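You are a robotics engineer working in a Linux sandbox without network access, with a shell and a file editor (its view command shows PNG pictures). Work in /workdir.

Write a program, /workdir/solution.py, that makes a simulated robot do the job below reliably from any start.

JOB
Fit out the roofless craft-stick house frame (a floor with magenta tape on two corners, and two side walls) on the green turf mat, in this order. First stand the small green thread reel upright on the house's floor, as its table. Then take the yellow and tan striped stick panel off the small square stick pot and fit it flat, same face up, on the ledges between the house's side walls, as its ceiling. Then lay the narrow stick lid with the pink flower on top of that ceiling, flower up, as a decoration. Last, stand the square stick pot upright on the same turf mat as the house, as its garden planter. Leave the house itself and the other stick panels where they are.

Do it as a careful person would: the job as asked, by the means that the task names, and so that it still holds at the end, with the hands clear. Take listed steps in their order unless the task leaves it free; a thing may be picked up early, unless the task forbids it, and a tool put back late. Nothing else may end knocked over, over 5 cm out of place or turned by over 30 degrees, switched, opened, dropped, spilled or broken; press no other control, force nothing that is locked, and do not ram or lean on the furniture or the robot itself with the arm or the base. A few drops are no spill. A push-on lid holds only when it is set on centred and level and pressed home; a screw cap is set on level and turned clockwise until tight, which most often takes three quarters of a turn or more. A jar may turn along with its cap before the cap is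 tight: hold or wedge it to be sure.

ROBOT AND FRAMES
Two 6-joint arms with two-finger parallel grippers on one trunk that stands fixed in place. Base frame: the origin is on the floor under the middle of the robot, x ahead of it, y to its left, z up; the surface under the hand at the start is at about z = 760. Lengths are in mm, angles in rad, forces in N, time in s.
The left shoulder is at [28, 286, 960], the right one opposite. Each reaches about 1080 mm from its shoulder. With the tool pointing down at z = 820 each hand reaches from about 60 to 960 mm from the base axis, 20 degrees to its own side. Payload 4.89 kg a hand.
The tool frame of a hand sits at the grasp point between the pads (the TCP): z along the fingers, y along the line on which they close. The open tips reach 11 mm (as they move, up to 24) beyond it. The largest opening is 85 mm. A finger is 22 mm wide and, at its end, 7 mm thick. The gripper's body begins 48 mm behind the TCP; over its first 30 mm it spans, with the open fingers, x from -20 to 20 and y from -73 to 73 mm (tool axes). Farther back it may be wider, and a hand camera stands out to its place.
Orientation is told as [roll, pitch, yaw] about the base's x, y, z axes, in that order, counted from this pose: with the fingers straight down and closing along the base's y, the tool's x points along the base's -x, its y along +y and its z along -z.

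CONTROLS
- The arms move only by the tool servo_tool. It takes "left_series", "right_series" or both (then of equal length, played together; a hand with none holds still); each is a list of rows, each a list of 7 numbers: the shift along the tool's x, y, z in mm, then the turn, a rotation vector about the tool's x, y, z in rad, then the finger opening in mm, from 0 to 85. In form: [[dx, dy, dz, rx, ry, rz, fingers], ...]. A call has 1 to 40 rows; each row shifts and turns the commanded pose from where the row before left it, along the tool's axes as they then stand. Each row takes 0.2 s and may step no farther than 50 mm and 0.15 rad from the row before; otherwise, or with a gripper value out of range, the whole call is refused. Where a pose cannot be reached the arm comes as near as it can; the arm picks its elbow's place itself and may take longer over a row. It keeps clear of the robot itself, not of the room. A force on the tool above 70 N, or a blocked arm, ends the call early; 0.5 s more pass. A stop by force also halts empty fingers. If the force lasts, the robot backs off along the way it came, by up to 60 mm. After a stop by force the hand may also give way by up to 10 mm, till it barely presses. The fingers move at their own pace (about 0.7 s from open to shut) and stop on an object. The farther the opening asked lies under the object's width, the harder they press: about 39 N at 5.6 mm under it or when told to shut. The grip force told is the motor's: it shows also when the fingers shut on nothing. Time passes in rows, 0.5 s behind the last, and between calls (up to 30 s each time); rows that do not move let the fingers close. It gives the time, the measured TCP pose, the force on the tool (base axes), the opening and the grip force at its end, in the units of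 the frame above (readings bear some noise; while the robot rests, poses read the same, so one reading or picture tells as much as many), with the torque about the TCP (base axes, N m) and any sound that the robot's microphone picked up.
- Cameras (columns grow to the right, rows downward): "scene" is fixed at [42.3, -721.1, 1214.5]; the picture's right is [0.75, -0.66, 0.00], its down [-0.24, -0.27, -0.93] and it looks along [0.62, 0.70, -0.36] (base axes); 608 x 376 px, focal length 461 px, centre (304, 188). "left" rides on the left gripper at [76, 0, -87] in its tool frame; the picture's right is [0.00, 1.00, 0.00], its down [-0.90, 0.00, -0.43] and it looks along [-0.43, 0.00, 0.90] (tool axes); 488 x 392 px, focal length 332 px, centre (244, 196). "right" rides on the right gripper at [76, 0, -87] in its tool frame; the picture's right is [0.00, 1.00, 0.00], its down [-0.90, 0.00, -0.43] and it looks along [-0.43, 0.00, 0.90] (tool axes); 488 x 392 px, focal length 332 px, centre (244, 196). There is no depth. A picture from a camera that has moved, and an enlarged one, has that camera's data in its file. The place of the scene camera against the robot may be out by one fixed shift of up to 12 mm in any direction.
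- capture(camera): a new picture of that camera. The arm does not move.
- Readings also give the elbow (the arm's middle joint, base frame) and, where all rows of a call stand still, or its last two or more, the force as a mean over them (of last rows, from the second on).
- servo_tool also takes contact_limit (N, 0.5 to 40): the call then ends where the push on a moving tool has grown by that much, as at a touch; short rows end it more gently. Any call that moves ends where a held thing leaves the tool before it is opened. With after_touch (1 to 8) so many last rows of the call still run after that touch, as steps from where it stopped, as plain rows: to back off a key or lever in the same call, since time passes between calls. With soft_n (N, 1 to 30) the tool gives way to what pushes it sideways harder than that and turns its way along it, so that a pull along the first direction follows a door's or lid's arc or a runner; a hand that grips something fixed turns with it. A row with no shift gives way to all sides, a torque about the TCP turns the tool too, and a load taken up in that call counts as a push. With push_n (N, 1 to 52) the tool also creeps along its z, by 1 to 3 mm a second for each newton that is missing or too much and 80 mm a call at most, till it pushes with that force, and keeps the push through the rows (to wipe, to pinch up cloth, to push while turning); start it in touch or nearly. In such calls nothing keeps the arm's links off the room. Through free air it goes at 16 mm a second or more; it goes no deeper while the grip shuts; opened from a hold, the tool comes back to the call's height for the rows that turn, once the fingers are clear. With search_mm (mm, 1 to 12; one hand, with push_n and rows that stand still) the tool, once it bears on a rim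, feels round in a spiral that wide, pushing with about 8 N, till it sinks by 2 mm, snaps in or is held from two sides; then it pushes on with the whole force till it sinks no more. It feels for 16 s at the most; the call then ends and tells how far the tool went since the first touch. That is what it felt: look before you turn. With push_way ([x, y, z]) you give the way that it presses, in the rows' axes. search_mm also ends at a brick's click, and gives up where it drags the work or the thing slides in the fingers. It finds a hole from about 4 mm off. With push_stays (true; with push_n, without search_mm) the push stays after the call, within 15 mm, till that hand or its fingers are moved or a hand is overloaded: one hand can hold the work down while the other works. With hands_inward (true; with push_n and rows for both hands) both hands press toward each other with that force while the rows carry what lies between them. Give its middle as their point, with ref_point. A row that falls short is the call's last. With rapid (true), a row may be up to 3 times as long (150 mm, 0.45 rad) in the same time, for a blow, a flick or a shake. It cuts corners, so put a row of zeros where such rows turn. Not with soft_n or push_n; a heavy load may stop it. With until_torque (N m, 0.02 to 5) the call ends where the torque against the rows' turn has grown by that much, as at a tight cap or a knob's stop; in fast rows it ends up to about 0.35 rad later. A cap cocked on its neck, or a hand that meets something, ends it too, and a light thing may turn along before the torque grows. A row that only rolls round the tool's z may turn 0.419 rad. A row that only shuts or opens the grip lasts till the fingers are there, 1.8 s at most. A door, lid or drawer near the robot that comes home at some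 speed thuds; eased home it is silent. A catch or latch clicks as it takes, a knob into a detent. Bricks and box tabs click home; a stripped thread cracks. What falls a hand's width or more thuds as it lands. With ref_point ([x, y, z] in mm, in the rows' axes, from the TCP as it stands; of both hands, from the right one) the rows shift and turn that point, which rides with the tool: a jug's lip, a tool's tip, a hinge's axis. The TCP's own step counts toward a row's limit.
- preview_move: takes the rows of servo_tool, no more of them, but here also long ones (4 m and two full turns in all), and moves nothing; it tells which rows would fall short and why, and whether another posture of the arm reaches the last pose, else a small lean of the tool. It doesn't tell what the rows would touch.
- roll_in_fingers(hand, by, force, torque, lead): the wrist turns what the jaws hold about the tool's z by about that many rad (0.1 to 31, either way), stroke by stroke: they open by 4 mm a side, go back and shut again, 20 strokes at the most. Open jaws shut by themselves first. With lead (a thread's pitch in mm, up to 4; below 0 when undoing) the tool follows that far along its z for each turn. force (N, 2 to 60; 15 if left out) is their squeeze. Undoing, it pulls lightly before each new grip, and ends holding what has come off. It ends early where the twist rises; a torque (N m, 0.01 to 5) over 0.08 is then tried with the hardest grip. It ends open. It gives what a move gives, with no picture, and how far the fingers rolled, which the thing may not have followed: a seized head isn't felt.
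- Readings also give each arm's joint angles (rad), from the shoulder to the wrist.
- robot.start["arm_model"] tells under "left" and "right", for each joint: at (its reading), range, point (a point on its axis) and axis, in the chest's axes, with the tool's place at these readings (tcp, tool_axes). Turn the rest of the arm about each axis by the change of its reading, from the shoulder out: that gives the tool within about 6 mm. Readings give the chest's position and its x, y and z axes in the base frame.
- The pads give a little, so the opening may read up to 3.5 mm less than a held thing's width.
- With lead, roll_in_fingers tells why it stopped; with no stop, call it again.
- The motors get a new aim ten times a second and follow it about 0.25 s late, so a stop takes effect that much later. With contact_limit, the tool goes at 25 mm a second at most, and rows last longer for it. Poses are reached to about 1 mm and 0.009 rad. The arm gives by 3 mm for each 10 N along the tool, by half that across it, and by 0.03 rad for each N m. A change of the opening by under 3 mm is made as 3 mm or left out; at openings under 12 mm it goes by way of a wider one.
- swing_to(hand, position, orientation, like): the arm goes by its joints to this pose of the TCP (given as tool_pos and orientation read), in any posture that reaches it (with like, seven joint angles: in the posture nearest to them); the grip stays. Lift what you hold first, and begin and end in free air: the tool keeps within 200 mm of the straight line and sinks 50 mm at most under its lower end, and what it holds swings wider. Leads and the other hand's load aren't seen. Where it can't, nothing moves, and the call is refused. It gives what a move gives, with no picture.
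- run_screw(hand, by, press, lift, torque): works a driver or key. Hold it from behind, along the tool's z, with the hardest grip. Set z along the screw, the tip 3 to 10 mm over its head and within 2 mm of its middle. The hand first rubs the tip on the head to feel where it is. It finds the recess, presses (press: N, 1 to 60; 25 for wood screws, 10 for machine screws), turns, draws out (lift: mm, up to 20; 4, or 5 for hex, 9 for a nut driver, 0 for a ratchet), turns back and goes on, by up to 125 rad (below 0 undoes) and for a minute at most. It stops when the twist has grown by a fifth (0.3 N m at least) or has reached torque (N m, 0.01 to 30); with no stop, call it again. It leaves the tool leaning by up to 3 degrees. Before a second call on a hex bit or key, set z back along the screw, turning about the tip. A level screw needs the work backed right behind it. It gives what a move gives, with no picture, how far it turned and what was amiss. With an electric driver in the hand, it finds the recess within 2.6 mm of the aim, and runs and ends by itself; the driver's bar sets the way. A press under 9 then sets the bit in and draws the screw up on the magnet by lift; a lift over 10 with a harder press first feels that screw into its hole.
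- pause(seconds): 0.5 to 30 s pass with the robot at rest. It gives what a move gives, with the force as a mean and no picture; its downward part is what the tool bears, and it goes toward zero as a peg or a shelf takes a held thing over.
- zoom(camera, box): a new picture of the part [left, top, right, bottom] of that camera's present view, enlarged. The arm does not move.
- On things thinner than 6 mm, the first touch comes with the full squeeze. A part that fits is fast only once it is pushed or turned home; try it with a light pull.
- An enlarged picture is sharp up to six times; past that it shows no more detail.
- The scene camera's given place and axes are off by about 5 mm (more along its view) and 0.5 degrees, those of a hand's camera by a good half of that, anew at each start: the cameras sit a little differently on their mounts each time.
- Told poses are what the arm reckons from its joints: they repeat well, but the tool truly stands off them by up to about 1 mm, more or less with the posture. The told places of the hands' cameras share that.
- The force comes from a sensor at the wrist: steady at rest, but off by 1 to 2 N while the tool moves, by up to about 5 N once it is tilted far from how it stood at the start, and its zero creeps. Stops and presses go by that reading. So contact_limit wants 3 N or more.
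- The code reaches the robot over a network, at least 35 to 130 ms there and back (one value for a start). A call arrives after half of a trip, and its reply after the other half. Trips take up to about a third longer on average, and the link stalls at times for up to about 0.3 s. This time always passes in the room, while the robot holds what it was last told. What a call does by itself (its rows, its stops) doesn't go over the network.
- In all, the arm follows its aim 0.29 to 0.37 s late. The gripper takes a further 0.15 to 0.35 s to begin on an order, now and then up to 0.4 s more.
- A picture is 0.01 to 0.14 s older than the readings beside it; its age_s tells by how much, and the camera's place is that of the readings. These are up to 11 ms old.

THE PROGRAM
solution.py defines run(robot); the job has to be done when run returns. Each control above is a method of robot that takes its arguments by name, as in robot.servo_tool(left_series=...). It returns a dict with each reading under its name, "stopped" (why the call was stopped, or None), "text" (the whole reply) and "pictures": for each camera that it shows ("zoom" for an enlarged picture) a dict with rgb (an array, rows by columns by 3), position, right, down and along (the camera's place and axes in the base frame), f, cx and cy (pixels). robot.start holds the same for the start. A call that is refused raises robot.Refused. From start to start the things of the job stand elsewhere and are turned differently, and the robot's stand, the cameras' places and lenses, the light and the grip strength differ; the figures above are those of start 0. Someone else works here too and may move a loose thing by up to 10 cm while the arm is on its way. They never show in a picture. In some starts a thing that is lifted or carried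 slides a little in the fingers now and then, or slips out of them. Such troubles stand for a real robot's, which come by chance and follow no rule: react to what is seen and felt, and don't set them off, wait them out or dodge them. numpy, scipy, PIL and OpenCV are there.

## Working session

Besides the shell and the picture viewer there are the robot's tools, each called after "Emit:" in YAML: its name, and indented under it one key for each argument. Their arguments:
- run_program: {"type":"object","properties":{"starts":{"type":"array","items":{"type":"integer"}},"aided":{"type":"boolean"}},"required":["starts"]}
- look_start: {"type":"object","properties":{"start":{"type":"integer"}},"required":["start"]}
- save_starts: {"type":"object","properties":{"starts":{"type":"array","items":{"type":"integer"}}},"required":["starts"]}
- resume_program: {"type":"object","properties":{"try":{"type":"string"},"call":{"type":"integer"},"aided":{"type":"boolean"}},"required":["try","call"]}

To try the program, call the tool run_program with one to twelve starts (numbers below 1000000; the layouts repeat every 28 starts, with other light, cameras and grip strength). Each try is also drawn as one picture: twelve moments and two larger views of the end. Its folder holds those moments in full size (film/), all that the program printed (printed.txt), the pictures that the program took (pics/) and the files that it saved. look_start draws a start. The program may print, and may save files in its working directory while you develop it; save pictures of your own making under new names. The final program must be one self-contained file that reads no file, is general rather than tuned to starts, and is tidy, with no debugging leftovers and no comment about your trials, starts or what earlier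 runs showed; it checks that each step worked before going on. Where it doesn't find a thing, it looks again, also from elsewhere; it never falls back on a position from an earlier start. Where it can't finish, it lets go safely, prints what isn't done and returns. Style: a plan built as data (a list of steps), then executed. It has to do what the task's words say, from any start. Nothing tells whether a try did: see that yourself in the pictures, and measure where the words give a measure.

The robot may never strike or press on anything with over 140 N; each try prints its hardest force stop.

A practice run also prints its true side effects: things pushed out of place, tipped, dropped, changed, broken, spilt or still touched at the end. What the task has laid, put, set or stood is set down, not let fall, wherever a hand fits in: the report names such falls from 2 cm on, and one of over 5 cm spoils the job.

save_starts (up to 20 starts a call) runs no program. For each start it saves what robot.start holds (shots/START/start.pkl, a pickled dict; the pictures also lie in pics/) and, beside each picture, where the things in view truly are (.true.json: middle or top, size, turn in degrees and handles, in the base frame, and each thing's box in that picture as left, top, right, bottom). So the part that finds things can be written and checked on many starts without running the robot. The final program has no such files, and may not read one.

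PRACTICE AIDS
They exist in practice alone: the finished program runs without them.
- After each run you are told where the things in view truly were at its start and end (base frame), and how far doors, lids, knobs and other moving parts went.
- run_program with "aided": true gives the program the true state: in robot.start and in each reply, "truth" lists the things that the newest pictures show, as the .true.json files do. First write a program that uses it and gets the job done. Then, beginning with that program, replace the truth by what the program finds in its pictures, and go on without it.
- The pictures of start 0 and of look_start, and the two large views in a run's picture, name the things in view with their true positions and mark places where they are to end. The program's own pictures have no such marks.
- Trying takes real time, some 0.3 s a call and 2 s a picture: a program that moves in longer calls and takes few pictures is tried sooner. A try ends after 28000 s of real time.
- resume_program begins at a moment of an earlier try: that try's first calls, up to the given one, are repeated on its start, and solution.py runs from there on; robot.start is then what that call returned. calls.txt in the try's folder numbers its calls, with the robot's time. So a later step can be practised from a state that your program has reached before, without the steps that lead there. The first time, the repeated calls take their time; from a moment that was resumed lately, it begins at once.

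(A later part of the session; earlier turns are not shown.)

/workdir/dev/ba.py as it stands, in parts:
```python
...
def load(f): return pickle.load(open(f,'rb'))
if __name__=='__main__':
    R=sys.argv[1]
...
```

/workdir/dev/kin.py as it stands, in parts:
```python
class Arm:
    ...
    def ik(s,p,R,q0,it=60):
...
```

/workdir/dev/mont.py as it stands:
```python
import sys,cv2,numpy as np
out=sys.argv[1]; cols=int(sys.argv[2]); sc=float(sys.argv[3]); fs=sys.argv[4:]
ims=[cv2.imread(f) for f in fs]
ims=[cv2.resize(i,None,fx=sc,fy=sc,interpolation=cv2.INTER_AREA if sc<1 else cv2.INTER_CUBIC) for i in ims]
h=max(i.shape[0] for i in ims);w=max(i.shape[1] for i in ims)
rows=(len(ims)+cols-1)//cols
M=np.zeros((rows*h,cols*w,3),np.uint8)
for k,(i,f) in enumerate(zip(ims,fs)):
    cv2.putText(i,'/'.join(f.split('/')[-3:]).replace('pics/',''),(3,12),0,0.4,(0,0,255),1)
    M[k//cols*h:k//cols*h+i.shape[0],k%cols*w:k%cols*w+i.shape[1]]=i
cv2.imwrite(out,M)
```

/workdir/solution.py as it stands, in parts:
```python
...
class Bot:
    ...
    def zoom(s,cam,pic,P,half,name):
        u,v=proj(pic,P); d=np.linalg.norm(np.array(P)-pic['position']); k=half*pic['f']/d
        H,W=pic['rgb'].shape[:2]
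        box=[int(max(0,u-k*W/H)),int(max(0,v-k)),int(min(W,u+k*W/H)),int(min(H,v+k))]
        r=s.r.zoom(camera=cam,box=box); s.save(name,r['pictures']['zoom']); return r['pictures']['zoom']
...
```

```bash
cd /workdir; R=$(ls -d runs/*|tail -1); cat $R/printed.txt | cut -c1-230 | head -60; python3 dev/mont.py view/a.png 5 0.62 $R/{s0,s1,s2,s3,l0,l1,l2,l3,r0,r1,r2,r3,r4,r5}.png
```

```text
[ 0.  -0.1 -0.2] [-4. -3.  2.]
[ 0.4 -0.   0.7] [2. 0. 2.]
[ 0.3 -0.3  0.4] [ 1. -2. -0.]
[-0.5 -0.5 -0.4] [-1. -3. -1.]
[-0.1 -0.5 -0.1] [-2.  1. -4.]
[-0.2 -0.5 -0. ] [-5.  4. -2.]
[-0.3 -0.2 -0.4] [-2.  2.  2.]
[-0.3 -0.1  0.5] [-0. -4. -5.]
[0.2 0.1 0. ] [-0.  3. -1.]
[ 0.1 -0.5 -0.3] [2. 1. 1.]
[-0.2 -0.4 -0.2] [ 4. -0.  3.]
[-0.1 -0.5  0.6] [1. 1. 2.]
[-0.   0.5  0.3] [-1. -1. -2.]
[-0.6 -0.3  0.2] [2. 1. 2.]
[-0.2074199  -0.03872449  0.          2.30759185  1.86223736  1.23156251
  0.65757797]
right -> [ 383. -269.  792.] err [0.1 0.3 0.1] 0.004 q [-0.209, 0.197, 0.0, 2.405, 2.19, 1.23, 0.653] F [-0.2, 0.7, 2.0] w 52.4 t 16.1
STOP stopped in row 6 (right hand): the force on the tool changed by as much as was asked; the commanded pose now lies on the row's line, as far along as the tool got
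right -> [ 383. -269.  779.] err [ 0.4 -0.3  5.1] 0.003 q [-0.209, 0.22, 0.0, 2.41, 2.222, 1.232, 0.654] F [-0.5, 0.5, 2.5] w 52.4 t 18.0
tip z [ 383.3 -268.6  760.1]
right -> [ 384. -269.  786.] err [-0.1  0.   0.1] 0.012 q [-0.208, 0.206, 0.0, 2.416, 2.225, 1.232, 0.667] F [-0.5, 0.6, 1.1] w 52.4 t 18.9
tip z [ 382.7 -267.6  761.6] 38.1 36.1 [-1.5, 0.9, 5.6]
   TRUE {'name': 'flower lid', 'centre': [363.0, -235.0, 773.0], 'size': [104.0, 54.0, 26.0], 'yaw': 133.0, 'tilt': 0, 'foot_top_z': [760.0, 787.0]}
right -> [ 384. -269.  847.] err [-0.5 -0.2 -1.1] 0.006 q [-0.206, 0.045, 0.0, 2.353, 1.993, 1.236, 0.66] F [-0.1, 0.3, 0.5] w 38.1 t 23.1
   TRUE {'name': 'flower lid', 'centre': [363.0, -234.0, 832.0], 'size': [104.0, 54.0, 26.0], 'yaw': 133.0, 'tilt': 1, 'foot_top_z': [819.0, 846.0]}
   TRUE {'name': 'flower lid', 'centre': [363.0, -234.0, 832.0], 'size': [104.0, 54.0, 26.0], 'yaw': 133.0, 'tilt': 1, 'foot_top_z': [818.0, 846.0]}
right -> [ 383. -269.  791.] err [0.1 0.4 0.2] 0.003 q [-0.209, 0.195, 0.0, 2.409, 2.197, 1.23, 0.653] F [-0.3, 0.5, 2.0] w 38.1 t 44.9
STOP stopped in row 4 (right hand): the force on the tool changed by as much as was asked; the commanded pose now lies on the row's line, as far along as the tool got
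right -> [ 384. -269.  781.] err [ 0.3 -0.4  6.1] 0.003 q [-0.209, 0.208, 0.0, 2.41, 2.211, 1.23, 0.653] F [-0.4, -0.2, 2.0] w 38.1 t 46.3
right -> [ 384. -269.  787.] err [-0.1  0.1  0. ] 0.003 q [-0.209, 0.208, 0.0, 2.41, 2.211, 1.23, 0.653] F [-0.8, 0.5, 1.8] w 52.0 t 47.8
right -> [ 384. -269. 1037.] err [0.7 0.3 0.2] 0.004 q [-0.206, -0.232, 0.0, 2.026, 1.389, 1.23, 0.661] F [-0.3, 0.2, 0.7] w 52.0 t 49.9
   TRUE {'name': 'flower lid', 'centre': [363.0, -234.0, 773.0], 'size': [104.0, 54.0, 26.0], 'yaw': 133.0, 'tilt': 0, 'foot_top_z': [760.0, 786.0]}
right -> [ 384. -419. 1038.] err [-0.1  0.4  0. ] 0.006 q [-0.576, -0.204, 0.0, 1.984, 1.283, 1.391, 0.318] F [-0.4, 0.7, 1.0] w 52.0 t 51.4
[ 0.83225158  0.47385463  0.          1.67305151  0.1302233  -1.77110103
  0.09483875]
left -> [ 434. -130.  819.] err [-0.3  1.1 -0.4] 0.003 q [0.85, 0.595, 0.0, 1.852, 0.426, -1.785, 0.099] F [3.0, 1.1, -7.7] w 60.4 t 57.2
left -> [ 463. -151.  782.] err [ 0.5 -0.1  0.5] 0.01 q [0.836, 0.716, 0.0, 1.747, 0.442, -1.78, 0.098] F [2.7, 1.1, -7.6] w 60.4 t 59.2
31.6 38.6 [2.6, 1.1, -7.8]
   TRUE {'name': 'green thread reel', 'centre': [475.0, -159.0, 770.0], 'size': [32.0, 32.0, 20.0], 'yaw': 108.0, 'tilt': 0, 'foot_top_z': [760.0, 780.0]}
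left -> [ 463. -151.  912.] err [-0.   0.6 -0.4] 0.008 q [0.829, 0.499, 0.0, 1.693, 0.173, -1.765, 0.099] F [2.9, 0.8, -8.1] w 31.6 t 63.0
   TRUE {'name': 'green thread reel', 'centre': [475.0, -158.0, 899.0], 'size': [32.0, 32.0, 20.0], 'yaw': 108.0, 'tilt': 1, 'foot_top_z': [889.0, 909.0]}
left -> [691. -24. 909.] err [ 0.1 -0.2  1.6] 0.011 q [0.623, 0.778, 0.0, 1.229, -0.098, -2.196, 0.333] F [3.2, 2.8, -5.8] w 31.6 t 65.1
   TRUE {'name': 'green thread reel', 'centre': [706.0, -23.0, 898.0], 'size': [32.0, 32.0, 20.0], 'yaw': 147.0, 'tilt': 1, 'foot_top_z': [888.0, 909.0]}
left -> [811. -15. 887.] err [-0.7 -0.8 -0.8] 0.003 q [0.51, 1.002, 0.0, 0.862, -0.218, -2.093, 0.274] F [3.1, 3.0, -5.8] w 31.6 t 68.5
STOP stopped in row 7 (left hand): the force on the tool changed by as much as was asked; the commanded pose now lies on the row's line, as far along as the tool got
left -> [811. -15. 874.] err [-0.4 -0.4  5.3] 0.002 q [0.51, 1.007, 0.0, 0.869, -0.204, -2.093, 0.272] F [3.4, 2.9, -3.3] w 31.6 t 70.4
   TRUE {'name': 'green thread reel', 'centre': [825.0, -14.0, 867.0], 'size': [32.0, 32.0, 20.0], 'yaw': 147.0, 'tilt': 0, 'foot_top_z': [857.0, 877.0]}
left -> [811. -15. 879.] err [0. 0. 0.] 0.002 q [0.51, 1.007, 0.0, 0.869, -0.204, -2.093, 0.272] F [3.5, 2.7, -5.2] w 39.3 t 72.0
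left -> [756. -19. 905.] err [ 0.3  0.6 -0.3] 0.009 q [0.557, 0.887, 0.0, 1.031, -0.183, -2.136, 0.307] F [3.5, 2.5, -5.7] w 39.3 t 74.0
   TRUE {'name': 'green thread reel', 'centre': [825.0, -14.0, 867.0], 'size': [32.0, 32.0, 20.0], 'yaw': 147.0, 'tilt': 0, 'foot_top_z': [857.0, 877.0]}
{'name': 'stick house frame', 'centre': [845.0, -12.0, 915.0], 'size': [129.0, 120.0, 156.0], 'yaw': -86.0, 'tilt': 0, 'foot_top_z': [837.0, 993.0]}
left -> [ 697.  -18. 1004.] err [-0.2 -1.   0.5] 0.003 q [0.611, 0.702, 0.0, 1.107, -0.304, -2.185, 0.33] F [3.2, 2.9, -5.7] w 39.3 t 75.4
```

View /workdir/view/a.png

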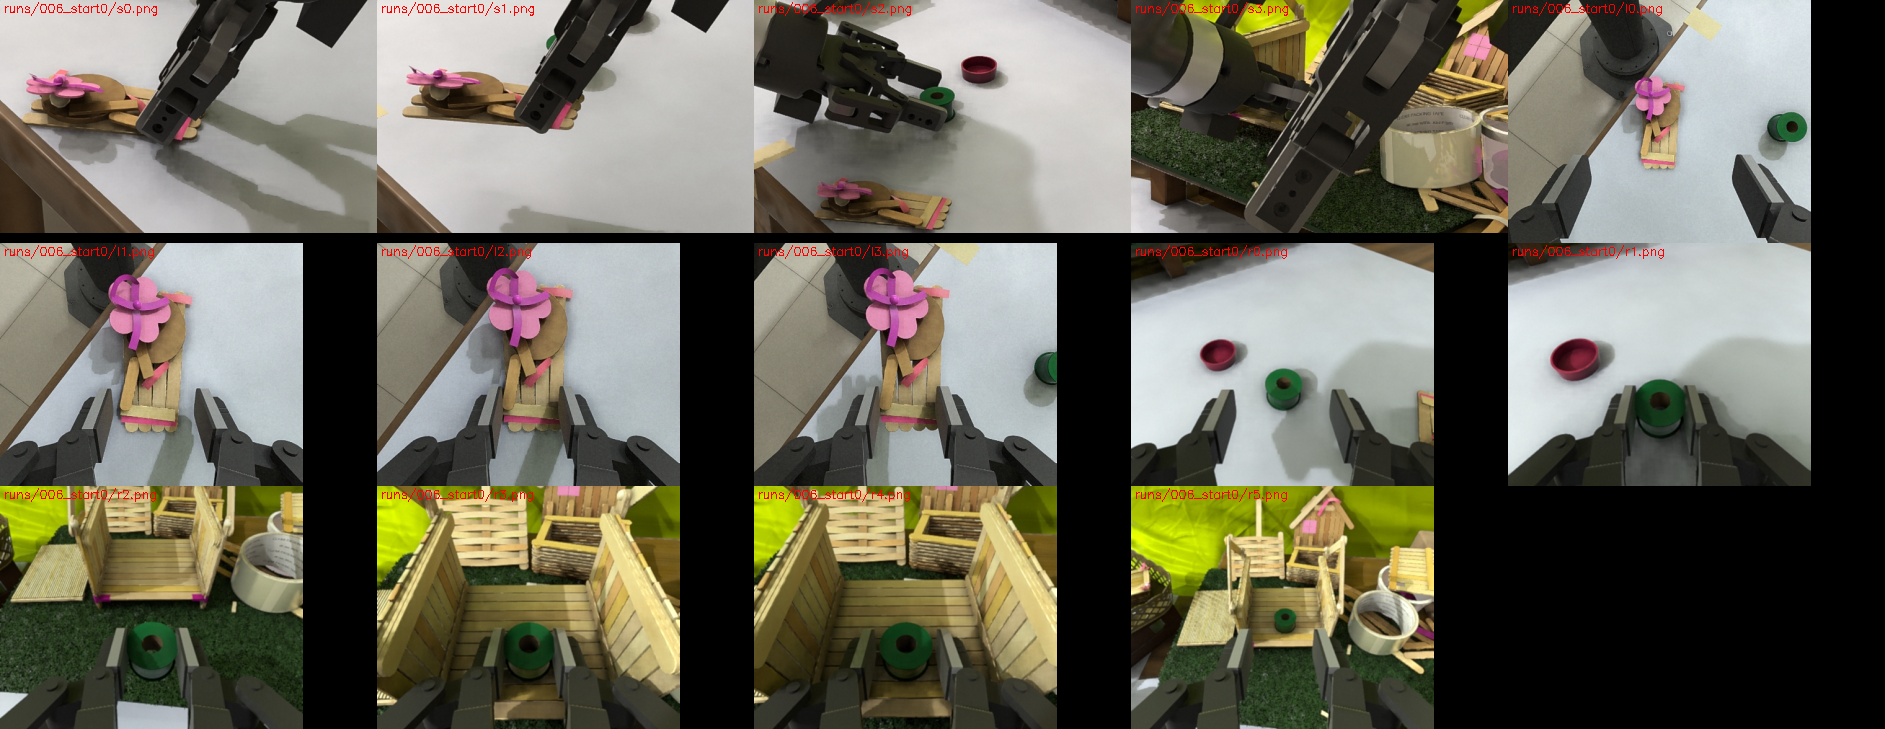

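```bash
cd /workdir; mkdir -p src; cat > src/10_base.py <<'E'
"""Fit out the craft-stick house: reel on its floor, panel on its ledges, lid on the panel, pot on the mat."""
import math
from collections import namedtuple

import cv2
import numpy as np
from scipy.spatial.transform import Rotation

rad = math.radians
UP = np.array([0.0, 0.0, 1.0])
TOOL_DOWN = np.diag([-1.0, 1.0, -1.0])


class Trouble(Exception):
    """A step did not go as it should; the message says how."""


# ---------------------------------------------------------------- geometry

def turn(vector):
    return Rotation.from_rotvec(vector).as_matrix()


def turn_vector(matrix):
    return Rotation.from_matrix(matrix).as_rotvec()


def yawed(angle):
    return turn([0.0, 0.0, angle])


def wrap(angle, period=2 * math.pi):
    return (angle + period / 2) % period - period / 2


def squared_up(matrix):
    u, _, v = np.linalg.svd(matrix)
    return u @ v


class Pose:
    """A rigid frame: origin p and axes R. Called on points, it maps them into its parent frame."""

    def __init__(self, p=(0, 0, 0), R=np.eye(3)):
        self.p, self.R = np.array(p, float), np.array(R, float)

    def __call__(self, points):
        return np.asarray(points, float) @ self.R.T + self.p

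    def __matmul__(self, other):
        return Pose(self(other.p), self.R @ other.R)

    def __add__(self, shift):
        return Pose(self.p + shift, self.R)

    def inverse(self):
        return Pose(-self.R.T @ self.p, self.R.T)

    def moved(self, x=0.0, y=0.0, z=0.0):
        """This frame shifted along its own axes."""
        return Pose(self([x, y, z]), self.R)

    @property
    def yaw(self):
        return math.atan2(self.R[1, 0], self.R[0, 0])

    @property
    def tilt(self):
        return math.acos(np.clip(self.R[2, 2], -1, 1))

    def level(self):
        return Pose(self.p, yawed(self.yaw))


def pointing(heading, dip, roll=math.pi):
    """Tool axes with the fingers toward `heading`, `dip` under the horizon; roll pi puts the camera on top."""
    return yawed(heading) @ turn([0.0, dip - math.pi / 2, 0.0]) @ TOOL_DOWN @ yawed(roll)


def tip_reach(opening):
    """How far the finger tips stand beyond the TCP; they swing on 57.5 mm links."""
    return math.sqrt(57.5 ** 2 - (opening / 2 - 5.7) ** 2) - 33.0

E
cat > src/30_hand.py <<'E'

# ---------------------------------------------------------------- arms

WRIST_UNDER = (0.3, 0.4, 0.0, 1.5, 2.5, 1.57, 0.0)      # the posture with the longest reach
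WRIST_OVER = (0.3, 0.4, 0.0, 1.5, -0.2, -1.57, 0.0)     # keeps the wrist off the table under a flat tool
CAMERA_MOUNT = Pose([76, 0, -87], squared_up(np.array([[0, -0.902, -0.431], [1, 0, 0], [0, -0.431, 0.902]])))


class Kinematics:
    """The arm model that the robot tells at the start."""

    JOINTS = [0, 1, 3, 4, 5, 6]

    def __init__(self, start, name):
        model = start["arm_model"][name]
        chest = Pose(start["chest position"], squared_up(np.array(start["chest axes"]).T))
        self.zero = np.array(model["at"])
        self.limits = np.array(model["range"])
        self.limits[3, 0] = 0.3
        self.points = chest(model["point"])
        self.axes = np.array(model["axis"]) @ chest.R.T
        self.tool = chest @ Pose(model["tcp"], squared_up(np.array(model["tool_axes"]).T))

    def forward(self, q):
        """The tool's pose, and a point and the axis of each joint."""
        frame, points, axes = Pose(), [], []
        for j in self.JOINTS:
            points.append(frame(self.points[j]))
            axes.append(frame.R @ self.axes[j])
            spin = cv2.Rodrigues(self.axes[j] * (q[j] - self.zero[j]))[0]
            frame = frame @ Pose(self.points[j] - spin @ self.points[j], spin)
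        return frame @ self.tool, np.array(points), np.array(axes)

    def solve(self, goal, seed, free_roll=False):
        """Joint angles near `seed` that reach `goal` with room to spare, or None."""
        q = np.array(seed, float)
        for _ in range(40):
            tool, points, axes = self.forward(q)
            miss = np.r_[(goal.p - tool.p) / 300, turn_vector(goal.R @ tool.R.T)]
            if np.abs(miss).max() < 1e-3:
                break
            jacobian = np.r_[np.cross(axes, tool.p - points).T / 300, axes.T]
            step = np.linalg.solve(jacobian.T @ jacobian + 1e-3 * np.eye(6), jacobian.T @ miss)
            q[self.JOINTS] += step * min(1.0, 0.4 / np.abs(step).max())
            q[3] = max(q[3], 0.1)
        else:
            return None
        if free_roll:
            q[6] = wrap(q[6])
        inside = (q > self.limits[:, 0] + 0.04) & (q < self.limits[:, 1] - 0.04)
        same_wrist = q[5] * np.sign(seed[5]) > 0.25
        outer = np.r_[points[3:], [tool.p]][:, :2]
        off_trunk = np.linalg.norm(outer, axis=1).min() > 230
        off_mount = np.linalg.norm(outer - points[0, :2], axis=1).min() > 190
        return q if inside[self.JOINTS].all() and same_wrist and off_trunk and off_mount else None

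    def line(self, start, q, goal, stride=40.0):
        """Poses on a straight line to `goal`, yawing whichever way round the wrist allows, and the last angles."""
        twist = Rotation.from_matrix(goal.R @ start.R.T).as_quat()
        short_way = wrap(2 * math.atan2(twist[2], twist[3]))
        for yaw in (short_way, short_way - math.copysign(2 * math.pi, short_way)):
            rest = turn_vector(start.R.T @ yawed(-yaw) @ goal.R)
            count = math.ceil(max(np.linalg.norm(goal.p - start.p) / stride,
                                  (abs(yaw) + np.linalg.norm(rest)) / 0.13, 1))
            poses, angles = [], q
            for t in np.arange(1, count + 1) / count:
                poses.append(Pose(start.p + t * (goal.p - start.p), yawed(t * yaw) @ start.R @ turn(t * rest)))
                angles = self.solve(poses[-1], angles)
                if angles is None:
                    break
            else:
                return poses, angles
        return None, None

    def can_follow(self, poses, posture):
        """Joint angles at the first of these poses if straight lines through them all can be run, else None."""
        first = q = self.solve(poses[0], posture, free_roll=True)
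        for start, goal in zip(poses, poses[1:]):
            if q is not None:
                q = self.line(start, q, goal, stride=80.0)[1]
        return None if q is None else first


class Hand:
    """One arm with its gripper and camera."""

    def __init__(self, robot, name):
        self.robot, self.name = robot, name
        self.side = 1 if name == "left" else -1
        self.arm = Kinematics(robot.start, name)
        self.reading = robot.start
        self.aim = self.pose
        self.opening = 85.0
        self.mount_error = Pose()

    @property
    def pose(self):
        angles = self.reading[self.name + "_orientation"]
        return Pose(self.reading[self.name + "_tool_pos"], Rotation.from_euler("xyz", angles).as_matrix() @ TOOL_DOWN)

    @property
    def joints(self):
        return np.array(self.reading[self.name + "_joint angles"])

    @property
    def width(self):
        return self.reading[self.name + "_width"]

    def _play(self, poses, openings, **options):
        """Send the tool through these poses. Tells why it stopped early, or None."""
        rows, last = [], self.aim
        for pose, opening in zip(poses, openings):
            step = last.inverse() @ pose
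            rows.append([float(v) for v in (*step.p, *turn_vector(step.R), opening)])
            last = pose
        for first in range(0, len(rows), 40):
            self.reading = self.robot.servo_tool(**{self.name + "_series": rows[first:first + 40]}, **options)
            if self.reading["stopped"]:
                self.aim = self.pose
                return self.reading["stopped"]
        self.aim = last
        return None

    def _confirm(self, goal, stopped):
        miss = goal.inverse() @ self.pose
        if stopped or np.linalg.norm(miss.p) > 6 or np.linalg.norm(turn_vector(miss.R)) > 0.05:
            self.aim = self.pose
            raise Trouble(f"the {self.name} hand did not get where it was sent ({stopped or 'it fell short'})")
        self.aim = goal @ Pose(0.25 * miss.p, turn(0.25 * turn_vector(miss.R)))

    def move(self, goal, opening=None, stride=40.0):
        """Go straight to `goal`, `stride` mm a row."""
        poses, _ = self.arm.line(self.aim, self.joints, goal, stride)
        if poses is None:
            raise Trouble(f"the {self.name} arm has no straight way to its next pose")
        if opening is not None:
            self.opening = opening
        self._confirm(goal, self._play(poses, [self.opening] * len(poses)))

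    def lower(self, depth):
        """Sink by `depth` at most, till something is touched. Tells whether it was."""
        count = math.ceil(depth / 1.5)
        start = self.aim
        poses = [start + UP * (-depth * k / count) for k in range(1, count + 1)]
        stopped = self._play(poses, [self.opening] * count, contact_limit=3)
        self.aim = Pose(self.aim.p, start.R)
        return stopped is not None

    def fingers(self, *openings):
        self.opening = openings[-1]
        self._play([self.aim] * len(openings), openings)

    def travel(self, goal, joints, safe_z):
        """Go to `goal` in the posture of `joints`: up, across and down, or by a swing to change the posture."""
        height = max(safe_z, goal.p[2])
        if self.aim.p[2] < height - 5:
            self.move(self.aim + UP * (height - self.aim.p[2]))
        above = goal + UP * (height - goal.p[2])
        if self.joints[5] * joints[5] < 0 or self.arm.line(self.aim, self.joints, above)[0] is None:
            self.swing(above, joints)
        self.move(above)
        if height > goal.p[2]:
            self.move(goal)

    def swing(self, goal, joints):
        angles = Rotation.from_matrix(goal.R @ TOOL_DOWN).as_euler("xyz")
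        self.reading = self.robot.swing_to(hand=self.name, position=goal.p.tolist(), orientation=angles.tolist(),
                                           like=[float(v) for v in joints])
        self._confirm(goal, self.reading["stopped"])

    def picture(self):
        self.reading = self.robot.capture(camera=self.name)
        return self.reading["pictures"][self.name]


def camera_pose(target, distance, heading, dip, roll=math.pi):
    """The tool pose from which the hand's camera looks at `target` along that heading and dip."""
    camera = pointing(heading, dip, roll) @ yawed(math.pi / 2)
    return Pose(np.asarray(target) - distance * camera[:, 2], camera) @ CAMERA_MOUNT.inverse()

E
cat > dev/aided1.py <<'E'
import pickle
def run(robot):
    L,Rr=Hand(robot,'left'),Hand(robot,'right'); truth={}
    def upd(r):
        for o in r.get('truth',[]): truth[o['name']]=o
    upd(robot.start)
    cnt=[0]
    def snap(h,name,P=None,half=None):
        pic=h.picture(); upd(h.reading); out={'pic':pic,'tool':(h.pose.p,h.pose.R),'width':h.width,'hand':h.name}
        if P is not None:
            d=np.array(P)-pic['position'];z=d@pic['along'];u=pic['cx']+pic['f']*(d@pic['right'])/z;v=pic['cy']+pic['f']*(d@pic['down'])/z;k=half*pic['f']/z
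            box=[int(max(0,u-k*1.245)),int(max(0,v-k)),int(min(488,u+k*1.245)),int(min(392,v+k))]
            out['zoom']=robot.zoom(camera=h.name,box=box)['pictures']['zoom']
        out['truth']=dict(truth); cnt[0]+=1
        pickle.dump(out,open(f'{cnt[0]:02d}_{name}.pkl','wb'))
    def tp(n):
        o=truth[n]; return np.array(o.get('centre',o.get('top')),float),rad(o['yaw'])
    def rep(tag,n,h):
        o=truth[n]; c=tp(n)[0]; print(f"{h.reading['time_s']:6.1f} {tag:14s}",n[-5:],c,o['yaw'],o.get('tilt'),'in tool',h.pose.inverse()(c).round(1),'w',h.width,flush=True)
    def go(h,goal,posture,z=1020):
        q=h.arm.solve(goal,posture,True)
        if q is None: raise Trouble('no ik')
        h.travel(goal,q,z)
    def park(h): go(h,Pose([430,h.side*480,1080],pointing(-h.side*.3,rad(60))),h.joints,1050)
    go(L,camera_pose([520,150,760],460,0,rad(90)),WRIST_OVER); snap(L,'over')
    go(Rr,camera_pose([520,-230,760],460,rad(40),rad(90)),WRIST_UNDER); snap(Rr,'over')
    park(Rr)
    go(L,camera_pose([880,30,857],420,rad(-10),rad(50)),WRIST_OVER); snap(L,'house_far')
    c,y=tp('stick house frame'); H=Pose([c[0],c[1],857],yawed(rad(4.3)))
    go(L,camera_pose(H([-20,0,30]),280,H.yaw,rad(50)),WRIST_OVER); snap(L,'house',H([-20,0,30]),95)
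    # reel
    N='green thread reel'; t=rad(27)
    def reel_pose(c,az):
        R=pointing(az,t); return Pose(c+[0,0,5.5]-(tip_reach(32)-8)*R[:,2],R)
    place=reel_pose(H([-21,0,10]),H.yaw)
    for attempt in range(3):
        c,_=tp(N); pc,_=tp('striped stick panel'); best=None
        for h in(L,Rr):
            for az in np.radians(np.arange(-100,101,10)):
                g=reel_pose(c,az); pts=g([[0,y,z] for z,ys in((15,(-35,35)),(-30,(-60,0,60)),(-70,(-70,0,70)),(-120,(-40,40))) for y in ys])
                cl=min(np.abs(pts[:,:2]-pc[:2]).max(1).min()-57,min(np.linalg.norm(pts[:,:2]-tp(n)[0][:2],axis=1).min()-r for n,r in(('maroon bottle cap',18),('flower lid',55)) if n in truth))
                sc=min(cl,30)-abs(az+h.side*.3)*5+h.side*3
                if best and sc<best[0]: continue
                q=h.arm.can_follow([g.moved(z=-45)+UP*20,g,g+UP*130,place+H.R@[-110,0,30],place],WRIST_OVER)
                if q is not None: best=(sc,h,g,q,az)
        _,h,g,q,az=best; print('reel',h.name,math.degrees(az),best[0])
        if h is Rr: park(L)
        h.travel(g.moved(z=-45)+UP*110,q,1000); snap(h,'reel_near',c,50); rep('near',N,h)
        if np.linalg.norm(tp(N)[0]-c)>4: continue
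        h.move(g.moved(z=-45)+UP*20,60); snap(h,'reel_pre'); rep('pre',N,h)
        if np.linalg.norm(tp(N)[0]-c)>4: continue
        break
    h.move(g,stride=12); h.fingers(44,36,0,0); h.move(g.moved(z=-20)+UP*10,stride=12); snap(h,'reel_held'); rep('lifted',N,h)
    def trymove(h,N,tag,*a,**k):
        try: h.move(*a,**k)
        except Trouble as e: print('TROUBLE',tag,e,h.reading['text'].split('\n')[-3:]); h.reading=robot.pause(seconds=2); upd(robot.capture(camera='scene'));snap(h,'lost'); rep(tag,N,h); raise
    trymove(h,N,'up',g+UP*130); snap(h,'reel_held'); rep('up',N,h)
    trymove(h,N,'carry',place+H.R@[-110,0,30]); snap(h,'reel_front',H([-55,0,0]),70); rep('front',N,h)
    trymove(h,N,'in',place+UP*8,stride=15); snap(h,'reel_in'); rep('in',N,h)
    print(h.lower(16)); h.fingers(39,39); h.move(h.aim.moved(z=-60),stride=12); h.move(h.aim+H.R@[-40,0,60],85); snap(h,'reel_done',H([0,0,10]),80); rep('done',N,h)
    # panel
    N='striped stick panel'
    if h is Rr: park(Rr)
    c,y=tp(N); go(L,camera_pose(c,260,0,rad(80)),WRIST_OVER,960); snap(L,'panel',c,80); rep('look',N,L)
    c,y=tp(N); R=pointing(y+math.pi/2,rad(12),-math.pi/2)
    if R[1,0]<0: R=pointing(y+math.pi/2,rad(12),math.pi/2)
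    g=Pose(c+yawed(y+math.pi/2)@[-39,0,16.8]-24*R[:,2],R)
    L.move(g+[-45,0,70],54); L.move(g+[-35,0,0],stride=20); snap(L,'panel_pre'); rep('pre',N,L)
    L.move(g,stride=10); L.fingers(46,38,30,22,14,0); trymove(L,N,'lift',g+UP*30,stride=12); snap(L,'panel_held'); rep('lifted',N,L)
    R2=H.R@yawed(-y-math.pi/2)@turn(yawed(y+math.pi/2)@[0,-rad(12),0])@R
    place=Pose(H([-65,0,74]),R2)
    trymove(L,N,'up',g+UP*110); trymove(L,N,'carry',place+H.R@[-135,0,15])
    for az in(50,40,60,30):
        for dip in(72,80,65):
            o=camera_pose(H([-30,0,60]),250,rad(az),rad(dip)); q=Rr.arm.solve(o,WRIST_UNDER,True)
            if q is not None: break
        if q is not None: break
    print('observer',az,dip,q)
    Rr.travel(o,q,1060); snap(Rr,'obs_house',H([-10,0,40]),95); rep('front',N,L)
    trymove(L,N,'in',place+UP*15,stride=15); snap(Rr,'obs_hover',H([-10,0,70]),95); rep('hover',N,L)
    print(L.lower(22)); L.fingers(14,14); L.move(L.aim.moved(z=-60),stride=12); snap(Rr,'obs_done',H([-10,0,70]),95); rep('done',N,L)
    L.move(L.aim+[-60,60,40],85); park(L)
    # lid
    N='flower lid'; h=Rr
    for attempt in range(3):
        c,y=tp(N); c[2]=760
        for dip in(75,70,65,60,55):
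            def lid_pose(P):
                R=pointing(P.yaw-rad(4.6),rad(dip)); return Pose(P([-38,4,0])-tip_reach(52)*R[:,2]+11*R[:,0],R)
            g=lid_pose(Pose(c,yawed(y))); place=lid_pose(H@Pose([0,0,75],yawed(rad(4.6))))
            q=h.arm.can_follow([g+UP*100,g,g+UP*200,place+H.R@[-130,0,30],place],WRIST_UNDER)
            if q is not None: break
        print('lid',dip,q)
        h.move(h.aim+[-120,-60,0])
        h.travel(g+UP*100,q,1020); snap(h,'lid_near',c,75); rep('near',N,h)
        if np.linalg.norm(tp(N)[0][:2]-c[:2])>4: continue
        h.move(g+UP*25,52); snap(h,'lid_pre'); rep('pre',N,h)
        if np.linalg.norm(tp(N)[0][:2]-c[:2])>4: continue
        break
    h.move(g+UP*5,stride=12); print(h.lower(12)); h.move(h.aim+UP*3.2); h.fingers(44,36,0,0)
    trymove(h,N,'lift',h.aim+UP*25,stride=12); snap(h,'lid_held'); rep('lifted',N,h)
    trymove(h,N,'up',g+UP*200); snap(h,'lid_held'); rep('up',N,h)
    trymove(h,N,'carry',place+H.R@[-130,0,30]); snap(h,'lid_front'); rep('front',N,h)
    trymove(h,N,'in',place+UP*14,stride=15); snap(h,'lid_in'); rep('in',N,h)
    print(h.lower(22)); h.fingers(48,48); h.move(h.aim+UP*25,stride=12); h.move(h.aim+H.R@[-50,0,60],85); snap(h,'lid_done',H([0,0,80]),90); rep('done',N,h)
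    h.move(h.aim+[-120,-60,0]); park(h)
    # pot
    N='square stick pot'; h=L
    c,y=tp(N); go(h,camera_pose(c,230,0,rad(85)),WRIST_OVER); snap(h,'pot',c,60); rep('look',N,h)
    go(h,camera_pose(c,230,rad(-40),rad(50)),WRIST_OVER,0); snap(h,'pot2',c,60)
    go(h,camera_pose(H([-100,60,-20]),330,rad(-10),rad(62)),WRIST_OVER,1000); snap(h,'mat')
    c,y=tp(N); R=pointing(y,rad(50)); g=Pose(c+[0,6,3]-(tip_reach(58)-5)*R[:,2],R)
    R=pointing(0,rad(50)); place=Pose(H([-106,95,-20+26])-(tip_reach(58)-5)*R[:,2],R)
    print(h.arm.can_follow([g+UP*60,g,g+UP*110,place+UP*30,place],WRIST_OVER))
    h.move(g+UP*180);h.move(g+UP*55); snap(h,'pot_pre'); rep('pre',N,h)
    h.move(g,stride=12); h.fingers(70,62,0,0); trymove(h,N,'lift',g+UP*25,stride=12); snap(h,'pot_held'); rep('lifted',N,h)
    trymove(h,N,'up',g+UP*110); trymove(h,N,'carry',place+UP*25); snap(h,'pot_front'); rep('front',N,h)
    print(h.lower(35)); h.fingers(70,70); h.move(h.aim.moved(z=-60),stride=12); h.move(h.aim+[-20,0,60],85); snap(h,'pot_done'); rep('done',N,h)
E
cat src/10_base.py src/30_hand.py dev/aided1.py > solution.py
```

```text
(no output)
```

Emit:
run_program:
  starts: [0]
  aided: true

```text
start 0: the program crashed; ended at 0 s after 0 calls; force stops 0; side effects: none; picture: runs/007_start0/film.png
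truly, at the start (base frame, mm): green thread reel middle [475.0, -159.0, 770.0], turned 108.0 degrees; house frame floor top [845.0, -12.0, 857.0], turned -86.0 degrees; striped stick panel middle [552.0, 130.0, 807.0], turned -90.0 degrees; house frame ledges top [845.0, -12.0, 928.0], turned -86.0 degrees; flower lid middle [361.0, -237.0, 773.0], turned 131.0 degrees; top of the striped panel top [552.0, 130.0, 809.0], turned -90.0 degrees; square stick pot middle [551.0, 130.0, 783.0], turned -90.0 degrees; green turf mat middle [828.0, -37.0, 833.0], turned -90.0 degrees; roof panel middle [922.0, -241.0, 895.0], turned -109.0 degrees; white tape liner middle [735.0, -343.0, 832.0], its own corners [[741.0, -319.0, 831.0], [699.0, -392.0, 829.0], [718.0, -377.0, 831.0], [777.0, -305.0, 837.0]], 100% lying open; white tape liner middle [787.0, -268.0, 838.0], its own corners [[787.0, -234.0, 837.0], [770.0, -296.0, 836.0], [792.0, -279.0, 838.0], [793.0, -232.0, 838.0]], 100% lying open; white tape liner middle [771.0, -309.0, 834.0], its own corners [[741.0, -272.0, 834.0], [791.0, -351.0, 830.0], [801.0, -346.0, 833.0], [764.0, -284.0, 839.0]], 100% lying open; craft stick middle [805.0, -252.0, 840.0], turned -168.0 degrees; craft stick middle [802.0, -241.0, 838.0], turned -81.0 degrees; craft stick middle [795.0, -291.0, 831.0], turned -40.0 degrees; craft stick middle [818.0, -263.0, 838.0], turned -137.0 degrees
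truly, at the end (base frame, mm): green thread reel middle [475.0, -159.0, 770.0], turned 108.0 degrees; house frame floor top [845.0, -12.0, 857.0], turned -86.0 degrees; striped stick panel middle [552.0, 130.0, 807.0], turned -90.0 degrees; house frame ledges top [845.0, -12.0, 928.0], turned -86.0 degrees; flower lid middle [361.0, -237.0, 773.0], turned 131.0 degrees; top of the striped panel top [552.0, 130.0, 809.0], turned -90.0 degrees; square stick pot middle [551.0, 130.0, 783.0], turned -90.0 degrees; green turf mat middle [828.0, -37.0, 833.0], turned -90.0 degrees; roof panel middle [922.0, -241.0, 895.0], turned -109.0 degrees; white tape liner middle [735.0, -343.0, 832.0], its own corners [[741.0, -319.0, 831.0], [699.0, -392.0, 829.0], [718.0, -377.0, 831.0], [777.0, -305.0, 837.0]], 100% lying open; white tape liner middle [787.0, -268.0, 838.0], its own corners [[787.0, -234.0, 837.0], [770.0, -296.0, 836.0], [792.0, -279.0, 838.0], [793.0, -232.0, 838.0]], 100% lying open; white tape liner middle [771.0, -309.0, 834.0], its own corners [[741.0, -272.0, 834.0], [791.0, -351.0, 830.0], [801.0, -346.0, 833.0], [764.0, -284.0, 839.0]], 100% lying open; craft stick middle [805.0, -252.0, 840.0], turned -168.0 degrees; craft stick middle [802.0, -241.0, 838.0], turned -81.0 degrees; craft stick middle [795.0, -291.0, 831.0], turned -40.0 degrees; craft stick middle [818.0, -263.0, 838.0], turned -137.0 degrees
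Traceback (most recent call last):
  File "solution.py", line 288, in run
    go(L,camera_pose([520,150,760],460,0,rad(90)),WRIST_OVER); snap(L,'over')
    ~~^^^^^^^^^^^^^^^^^^^^^^^^^^^^^^^^^^^^^^^^^^^^^^^^^^^^^^^
  File "solution.py", line 285, in go
    if q is None: raise Trouble('no ik')
                  ^^^^^^^^^^^^^^^^^^^^^^
<run_path>.Trouble: no ik
```

```bash
cd /workdir; cat > dev/t4.py <<'E'
import pickle,time
exec(open('src/10_base.py').read()+open('src/30_hand.py').read())
np.set_printoptions(precision=2,suppress=True,linewidth=150)
st=pickle.load(open('shots/0/start.pkl','rb'))
K={h:Kinematics(st,h) for h in('left','right')}
g=camera_pose([520,150,760],460,0,rad(90)); print(g.p,g.R)
print(K['left'].solve(g,WRIST_OVER,True))
print(K['left'].points, K['left'].limits)
exec(open('dev/lib.py').read());exec(open('dev/kin.py').read())
print(Arm(st,'left').ik(g.p,g.R,WRIST_OVER))
E
python3 dev/t4.py
```

```text
[ 488.94  150.   1108.73] [[ 0.9   0.    0.43]
 [ 0.   -1.    0.  ]
 [ 0.43  0.   -0.9 ]]
None
[[  60.08  419.79  960.  ]
 [  27.66  285.69  960.  ]
 [  27.66  285.69  960.  ]
 [  87.18  406.08 1384.  ]
 [ 467.46  314.21 1409.3 ]
 [ 437.64  190.71 1409.3 ]
 [ 534.83  167.29 1309.4 ]] [[-2.97  2.97]
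 [-1.66  1.95]
 [ 0.    0.  ]
 [ 0.3   2.86]
 [-1.15  4.76]
 [-2.97  2.97]
 [-3.05  3.05]]
[ 0.37  0.24  0.    1.35 -1.14 -1.73  0.34]
```

```bash
cd /workdir; python3 - <<'E'
s=open('dev/aided1.py').read()
s=s.replace("""        q=h.arm.solve(goal,posture,True)
        if q is None: raise Trouble('no ik')""","""        q=h.arm.solve(goal,posture,True)
        if q is None: print('other posture',goal.p); q=h.arm.solve(goal,WRIST_UNDER if posture[5]<0 else WRIST_OVER,True)
        if q is None: raise Trouble('no ik')""")
s=s.replace("go(L,camera_pose([520,150,760],460,0,rad(90)),WRIST_OVER)","go(L,camera_pose([520,150,760],460,0,rad(90),0),WRIST_UNDER)")
s=s.replace("camera_pose([520,-230,760],460,rad(40),rad(90)),","camera_pose([520,-230,760],460,0,rad(90),0),")
s=s.replace("go(L,camera_pose([880,30,857],420,rad(-10),rad(50)),WRIST_OVER)","go(L,camera_pose([880,30,857],420,rad(-10),rad(50),0),WRIST_UNDER)")
s=s.replace("Pose([430,h.side*480,1080],pointing(-h.side*.3,rad(60))),h.joints","Pose([480,h.side*480,1050],pointing(h.side*.4,rad(50))),h.joints")
open('dev/aided1.py','w').write(s)
E
cat > dev/fake.py <<'E'
"""kinematic stand-in for the robot, for catching planning errors offline"""
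import pickle,json,sys,os,glob
import numpy as np
class Fake:
    class Refused(Exception): pass
    def __init__(s,ns,n):
        s.ns=ns; s.start=pickle.load(open(f'/workdir/shots/{n}/start.pkl','rb'))
        base=json.load(open('/workdir/shots/0/pics/000_scene.true.json'))['things']
        t={o['name']:o for o in json.load(open(f'/workdir/shots/{n}/pics/000_scene.true.json'))['things']}
        m=t['green turf mat']['centre']
        t['stick house frame']={'name':'stick house frame','centre':[m[0]+17,m[1]+25,915],'yaw':-86}
        t['maroon bottle cap']={'name':'maroon bottle cap','centre':[m[0]-278,m[1]-93,766],'yaw':-86}
        s.start['truth']=list(t.values()); s.r=dict(s.start)
        s.K={h:ns['Kinematics'](s.start,h) for h in('left','right')}
    def pose(s,h): return s.ns['Pose'](s.r[h+'_tool_pos'],s.ns['Rotation'].from_euler('xyz',s.r[h+'_orientation']).as_matrix()@s.ns['TOOL_DOWN'])
    def set(s,h,P,q):
        s.r=dict(s.r); s.r[h+'_tool_pos']=list(P.p); s.r[h+'_orientation']=list(s.ns['Rotation'].from_matrix(P.R@s.ns['TOOL_DOWN']).as_euler('xyz')); s.r[h+'_joint angles']=list(q)
    def servo_tool(s,left_series=None,right_series=None,**k):
        h='left' if left_series else 'right'
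        for r in left_series or right_series:
            assert np.linalg.norm(r[:3])<=50 and np.linalg.norm(r[3:6])<=.15,r
            P=s.pose(h)@s.ns['Pose'](r[:3],s.ns['turn'](r[3:6])); q=s.K[h].solve(P,s.r[h+'_joint angles']); assert q is not None
            s.set(h,P,q); s.r[h+'_width']=r[6]
        return s.r
    def swing_to(s,hand,position,orientation,like):
        P=s.ns['Pose'](position,s.ns['Rotation'].from_euler('xyz',orientation).as_matrix()@s.ns['TOOL_DOWN'])
        q=s.K[hand].solve(P,like,True); print('   swing',hand,np.round(s.r[hand+'_joint angles'],2),None if q is None else q.round(2)); assert q is not None
        s.set(hand,P,q); return s.r
    def capture(s,camera): return s.r
    def zoom(s,camera,box): return {**s.r,'pictures':{'zoom':None}}
    def pause(s,seconds): return s.r
if __name__=='__main__':
    ns={}; exec(open('/workdir/solution.py').read(),ns); os.makedirs('/tmp/f',exist_ok=True); os.chdir('/tmp/f')
    import io,contextlib,traceback
    for n in map(int,sys.argv[1:]):
        b=io.StringIO()
        try:
            with contextlib.redirect_stdout(b): ns['run'](Fake(ns,n))
            e='ok'
        except Exception as x: e=[f'{f.lineno}:{f.line[:110]}' for f in traceback.extract_tb(x.__traceback__) if f.name=='run'] or traceback.extract_tb(x.__traceback__)[1].lineno,repr(x)
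        print(n,e,[l[:40] for l in b.getvalue().split('\n') if l.split(' ')[0] in('reel','observer','lid','other','None') or 'swing' in l])
E
cat src/10_base.py src/30_hand.py dev/aided1.py > solution.py; time python3 dev/fake.py 0 1 2 12 17 6
```

```text
0 (['379:'], "Trouble('the left arm has no straight way to its next pose')") ['other posture [ 480. -480. 1050.]', '   swing right [0.09 0.31 0.   1.25 1.11', '   swing left [0.34 0.44 0.   1.18 1.87 ', 'reel left -59.99999999999999 27.54796054', 'observer 50 72 [0.1444265  0.48240211 0.', '   swing right [-0.5  -0.16  0.    1.91 ', 'lid 75 [-0.08014694 -0.13026052  0.     ', 'other posture [ 480. -480. 1050.]', '   swing right [ 0.36  0.31  0.    1.53 ']
1 (['379:'], "Trouble('the left arm has no straight way to its next pose')") ['other posture [ 480. -480. 1050.]', '   swing right [0.09 0.31 0.   1.25 1.11', '   swing left [0.34 0.44 0.   1.18 1.87 ', 'reel left -10.0 32.37266462599716', 'observer 50 72 [0.20552849 0.62959408 0.', '   swing right [-0.5  -0.16  0.    1.91 ', 'lid 75 [-0.2875084  -0.14402693  0.     ', 'other posture [ 480. -480. 1050.]', '   swing right [ 0.4   0.48  0.    1.3  ', 'None']
2 (['379:'], "Trouble('the left arm has no straight way to its next pose')") ['other posture [ 480. -480. 1050.]', '   swing right [0.09 0.31 0.   1.25 1.11', '   swing left [0.34 0.44 0.   1.18 1.87 ', 'reel left -20.0 32.754670748005665', 'observer 50 72 [0.19182818 0.73860901 0.', '   swing right [-0.5  -0.16  0.    1.91 ', 'lid 65 [ 0.01006306  0.64110848  0.     ', 'other posture [ 480. -480. 1050.]', '   swing right [ 0.39  0.51  0.    1.32 ', 'None']
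12 (['368:'], "Trouble('the right arm has no straight way to its next pose')") ['other posture [ 480. -480. 1050.]', '   swing right [0.09 0.31 0.   1.25 1.11', '   swing left [0.34 0.44 0.   1.18 1.87 ', 'reel right 20.0 1.043619910154268', 'observer 50 72 [0.12435203 0.69283688 0.', '   swing right [-0.5  -0.16  0.    1.91 ', 'lid 75 [-0.2405073   0.13627364  0.     ']
17 (['379:'], "Trouble('the left arm has no straight way to its next pose')") ['other posture [ 480. -480. 1050.]', '   swing right [0.09 0.31 0.   1.25 1.11', '   swing left [0.34 0.44 0.   1.18 1.87 ', 'reel left -20.0 32.754670748005665', 'observer 50 72 [0.2568637  0.79516629 0.', '   swing right [-0.5  -0.16  0.    1.91 ', 'lid 60 [ 0.18295442  0.31463782  0.     ', 'other posture [ 480. -480. 1050.]', '   swing right [ 0.47  0.56  0.    1.29 ', 'None']
6 (['379:'], "Trouble('the left arm has no straight way to its next pose')") ['other posture [ 480. -480. 1050.]', '   swing right [0.09 0.31 0.   1.25 1.11', '   swing left [0.34 0.44 0.   1.18 1.87 ', 'reel left -40.0 31.00934149601134', 'observer 50 72 [0.22146463 0.52980154 0.', '   swing right [-0.5  -0.16  0.    1.91 ', 'lid 75 [ 0.72747405  0.3911199   0.     ', 'other posture [ 480. -480. 1050.]', '   swing right [ 0.43  0.38  0.    1.44 ']
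real	0m4.858s
user	0m4.884s
sys	0m0.127s
```

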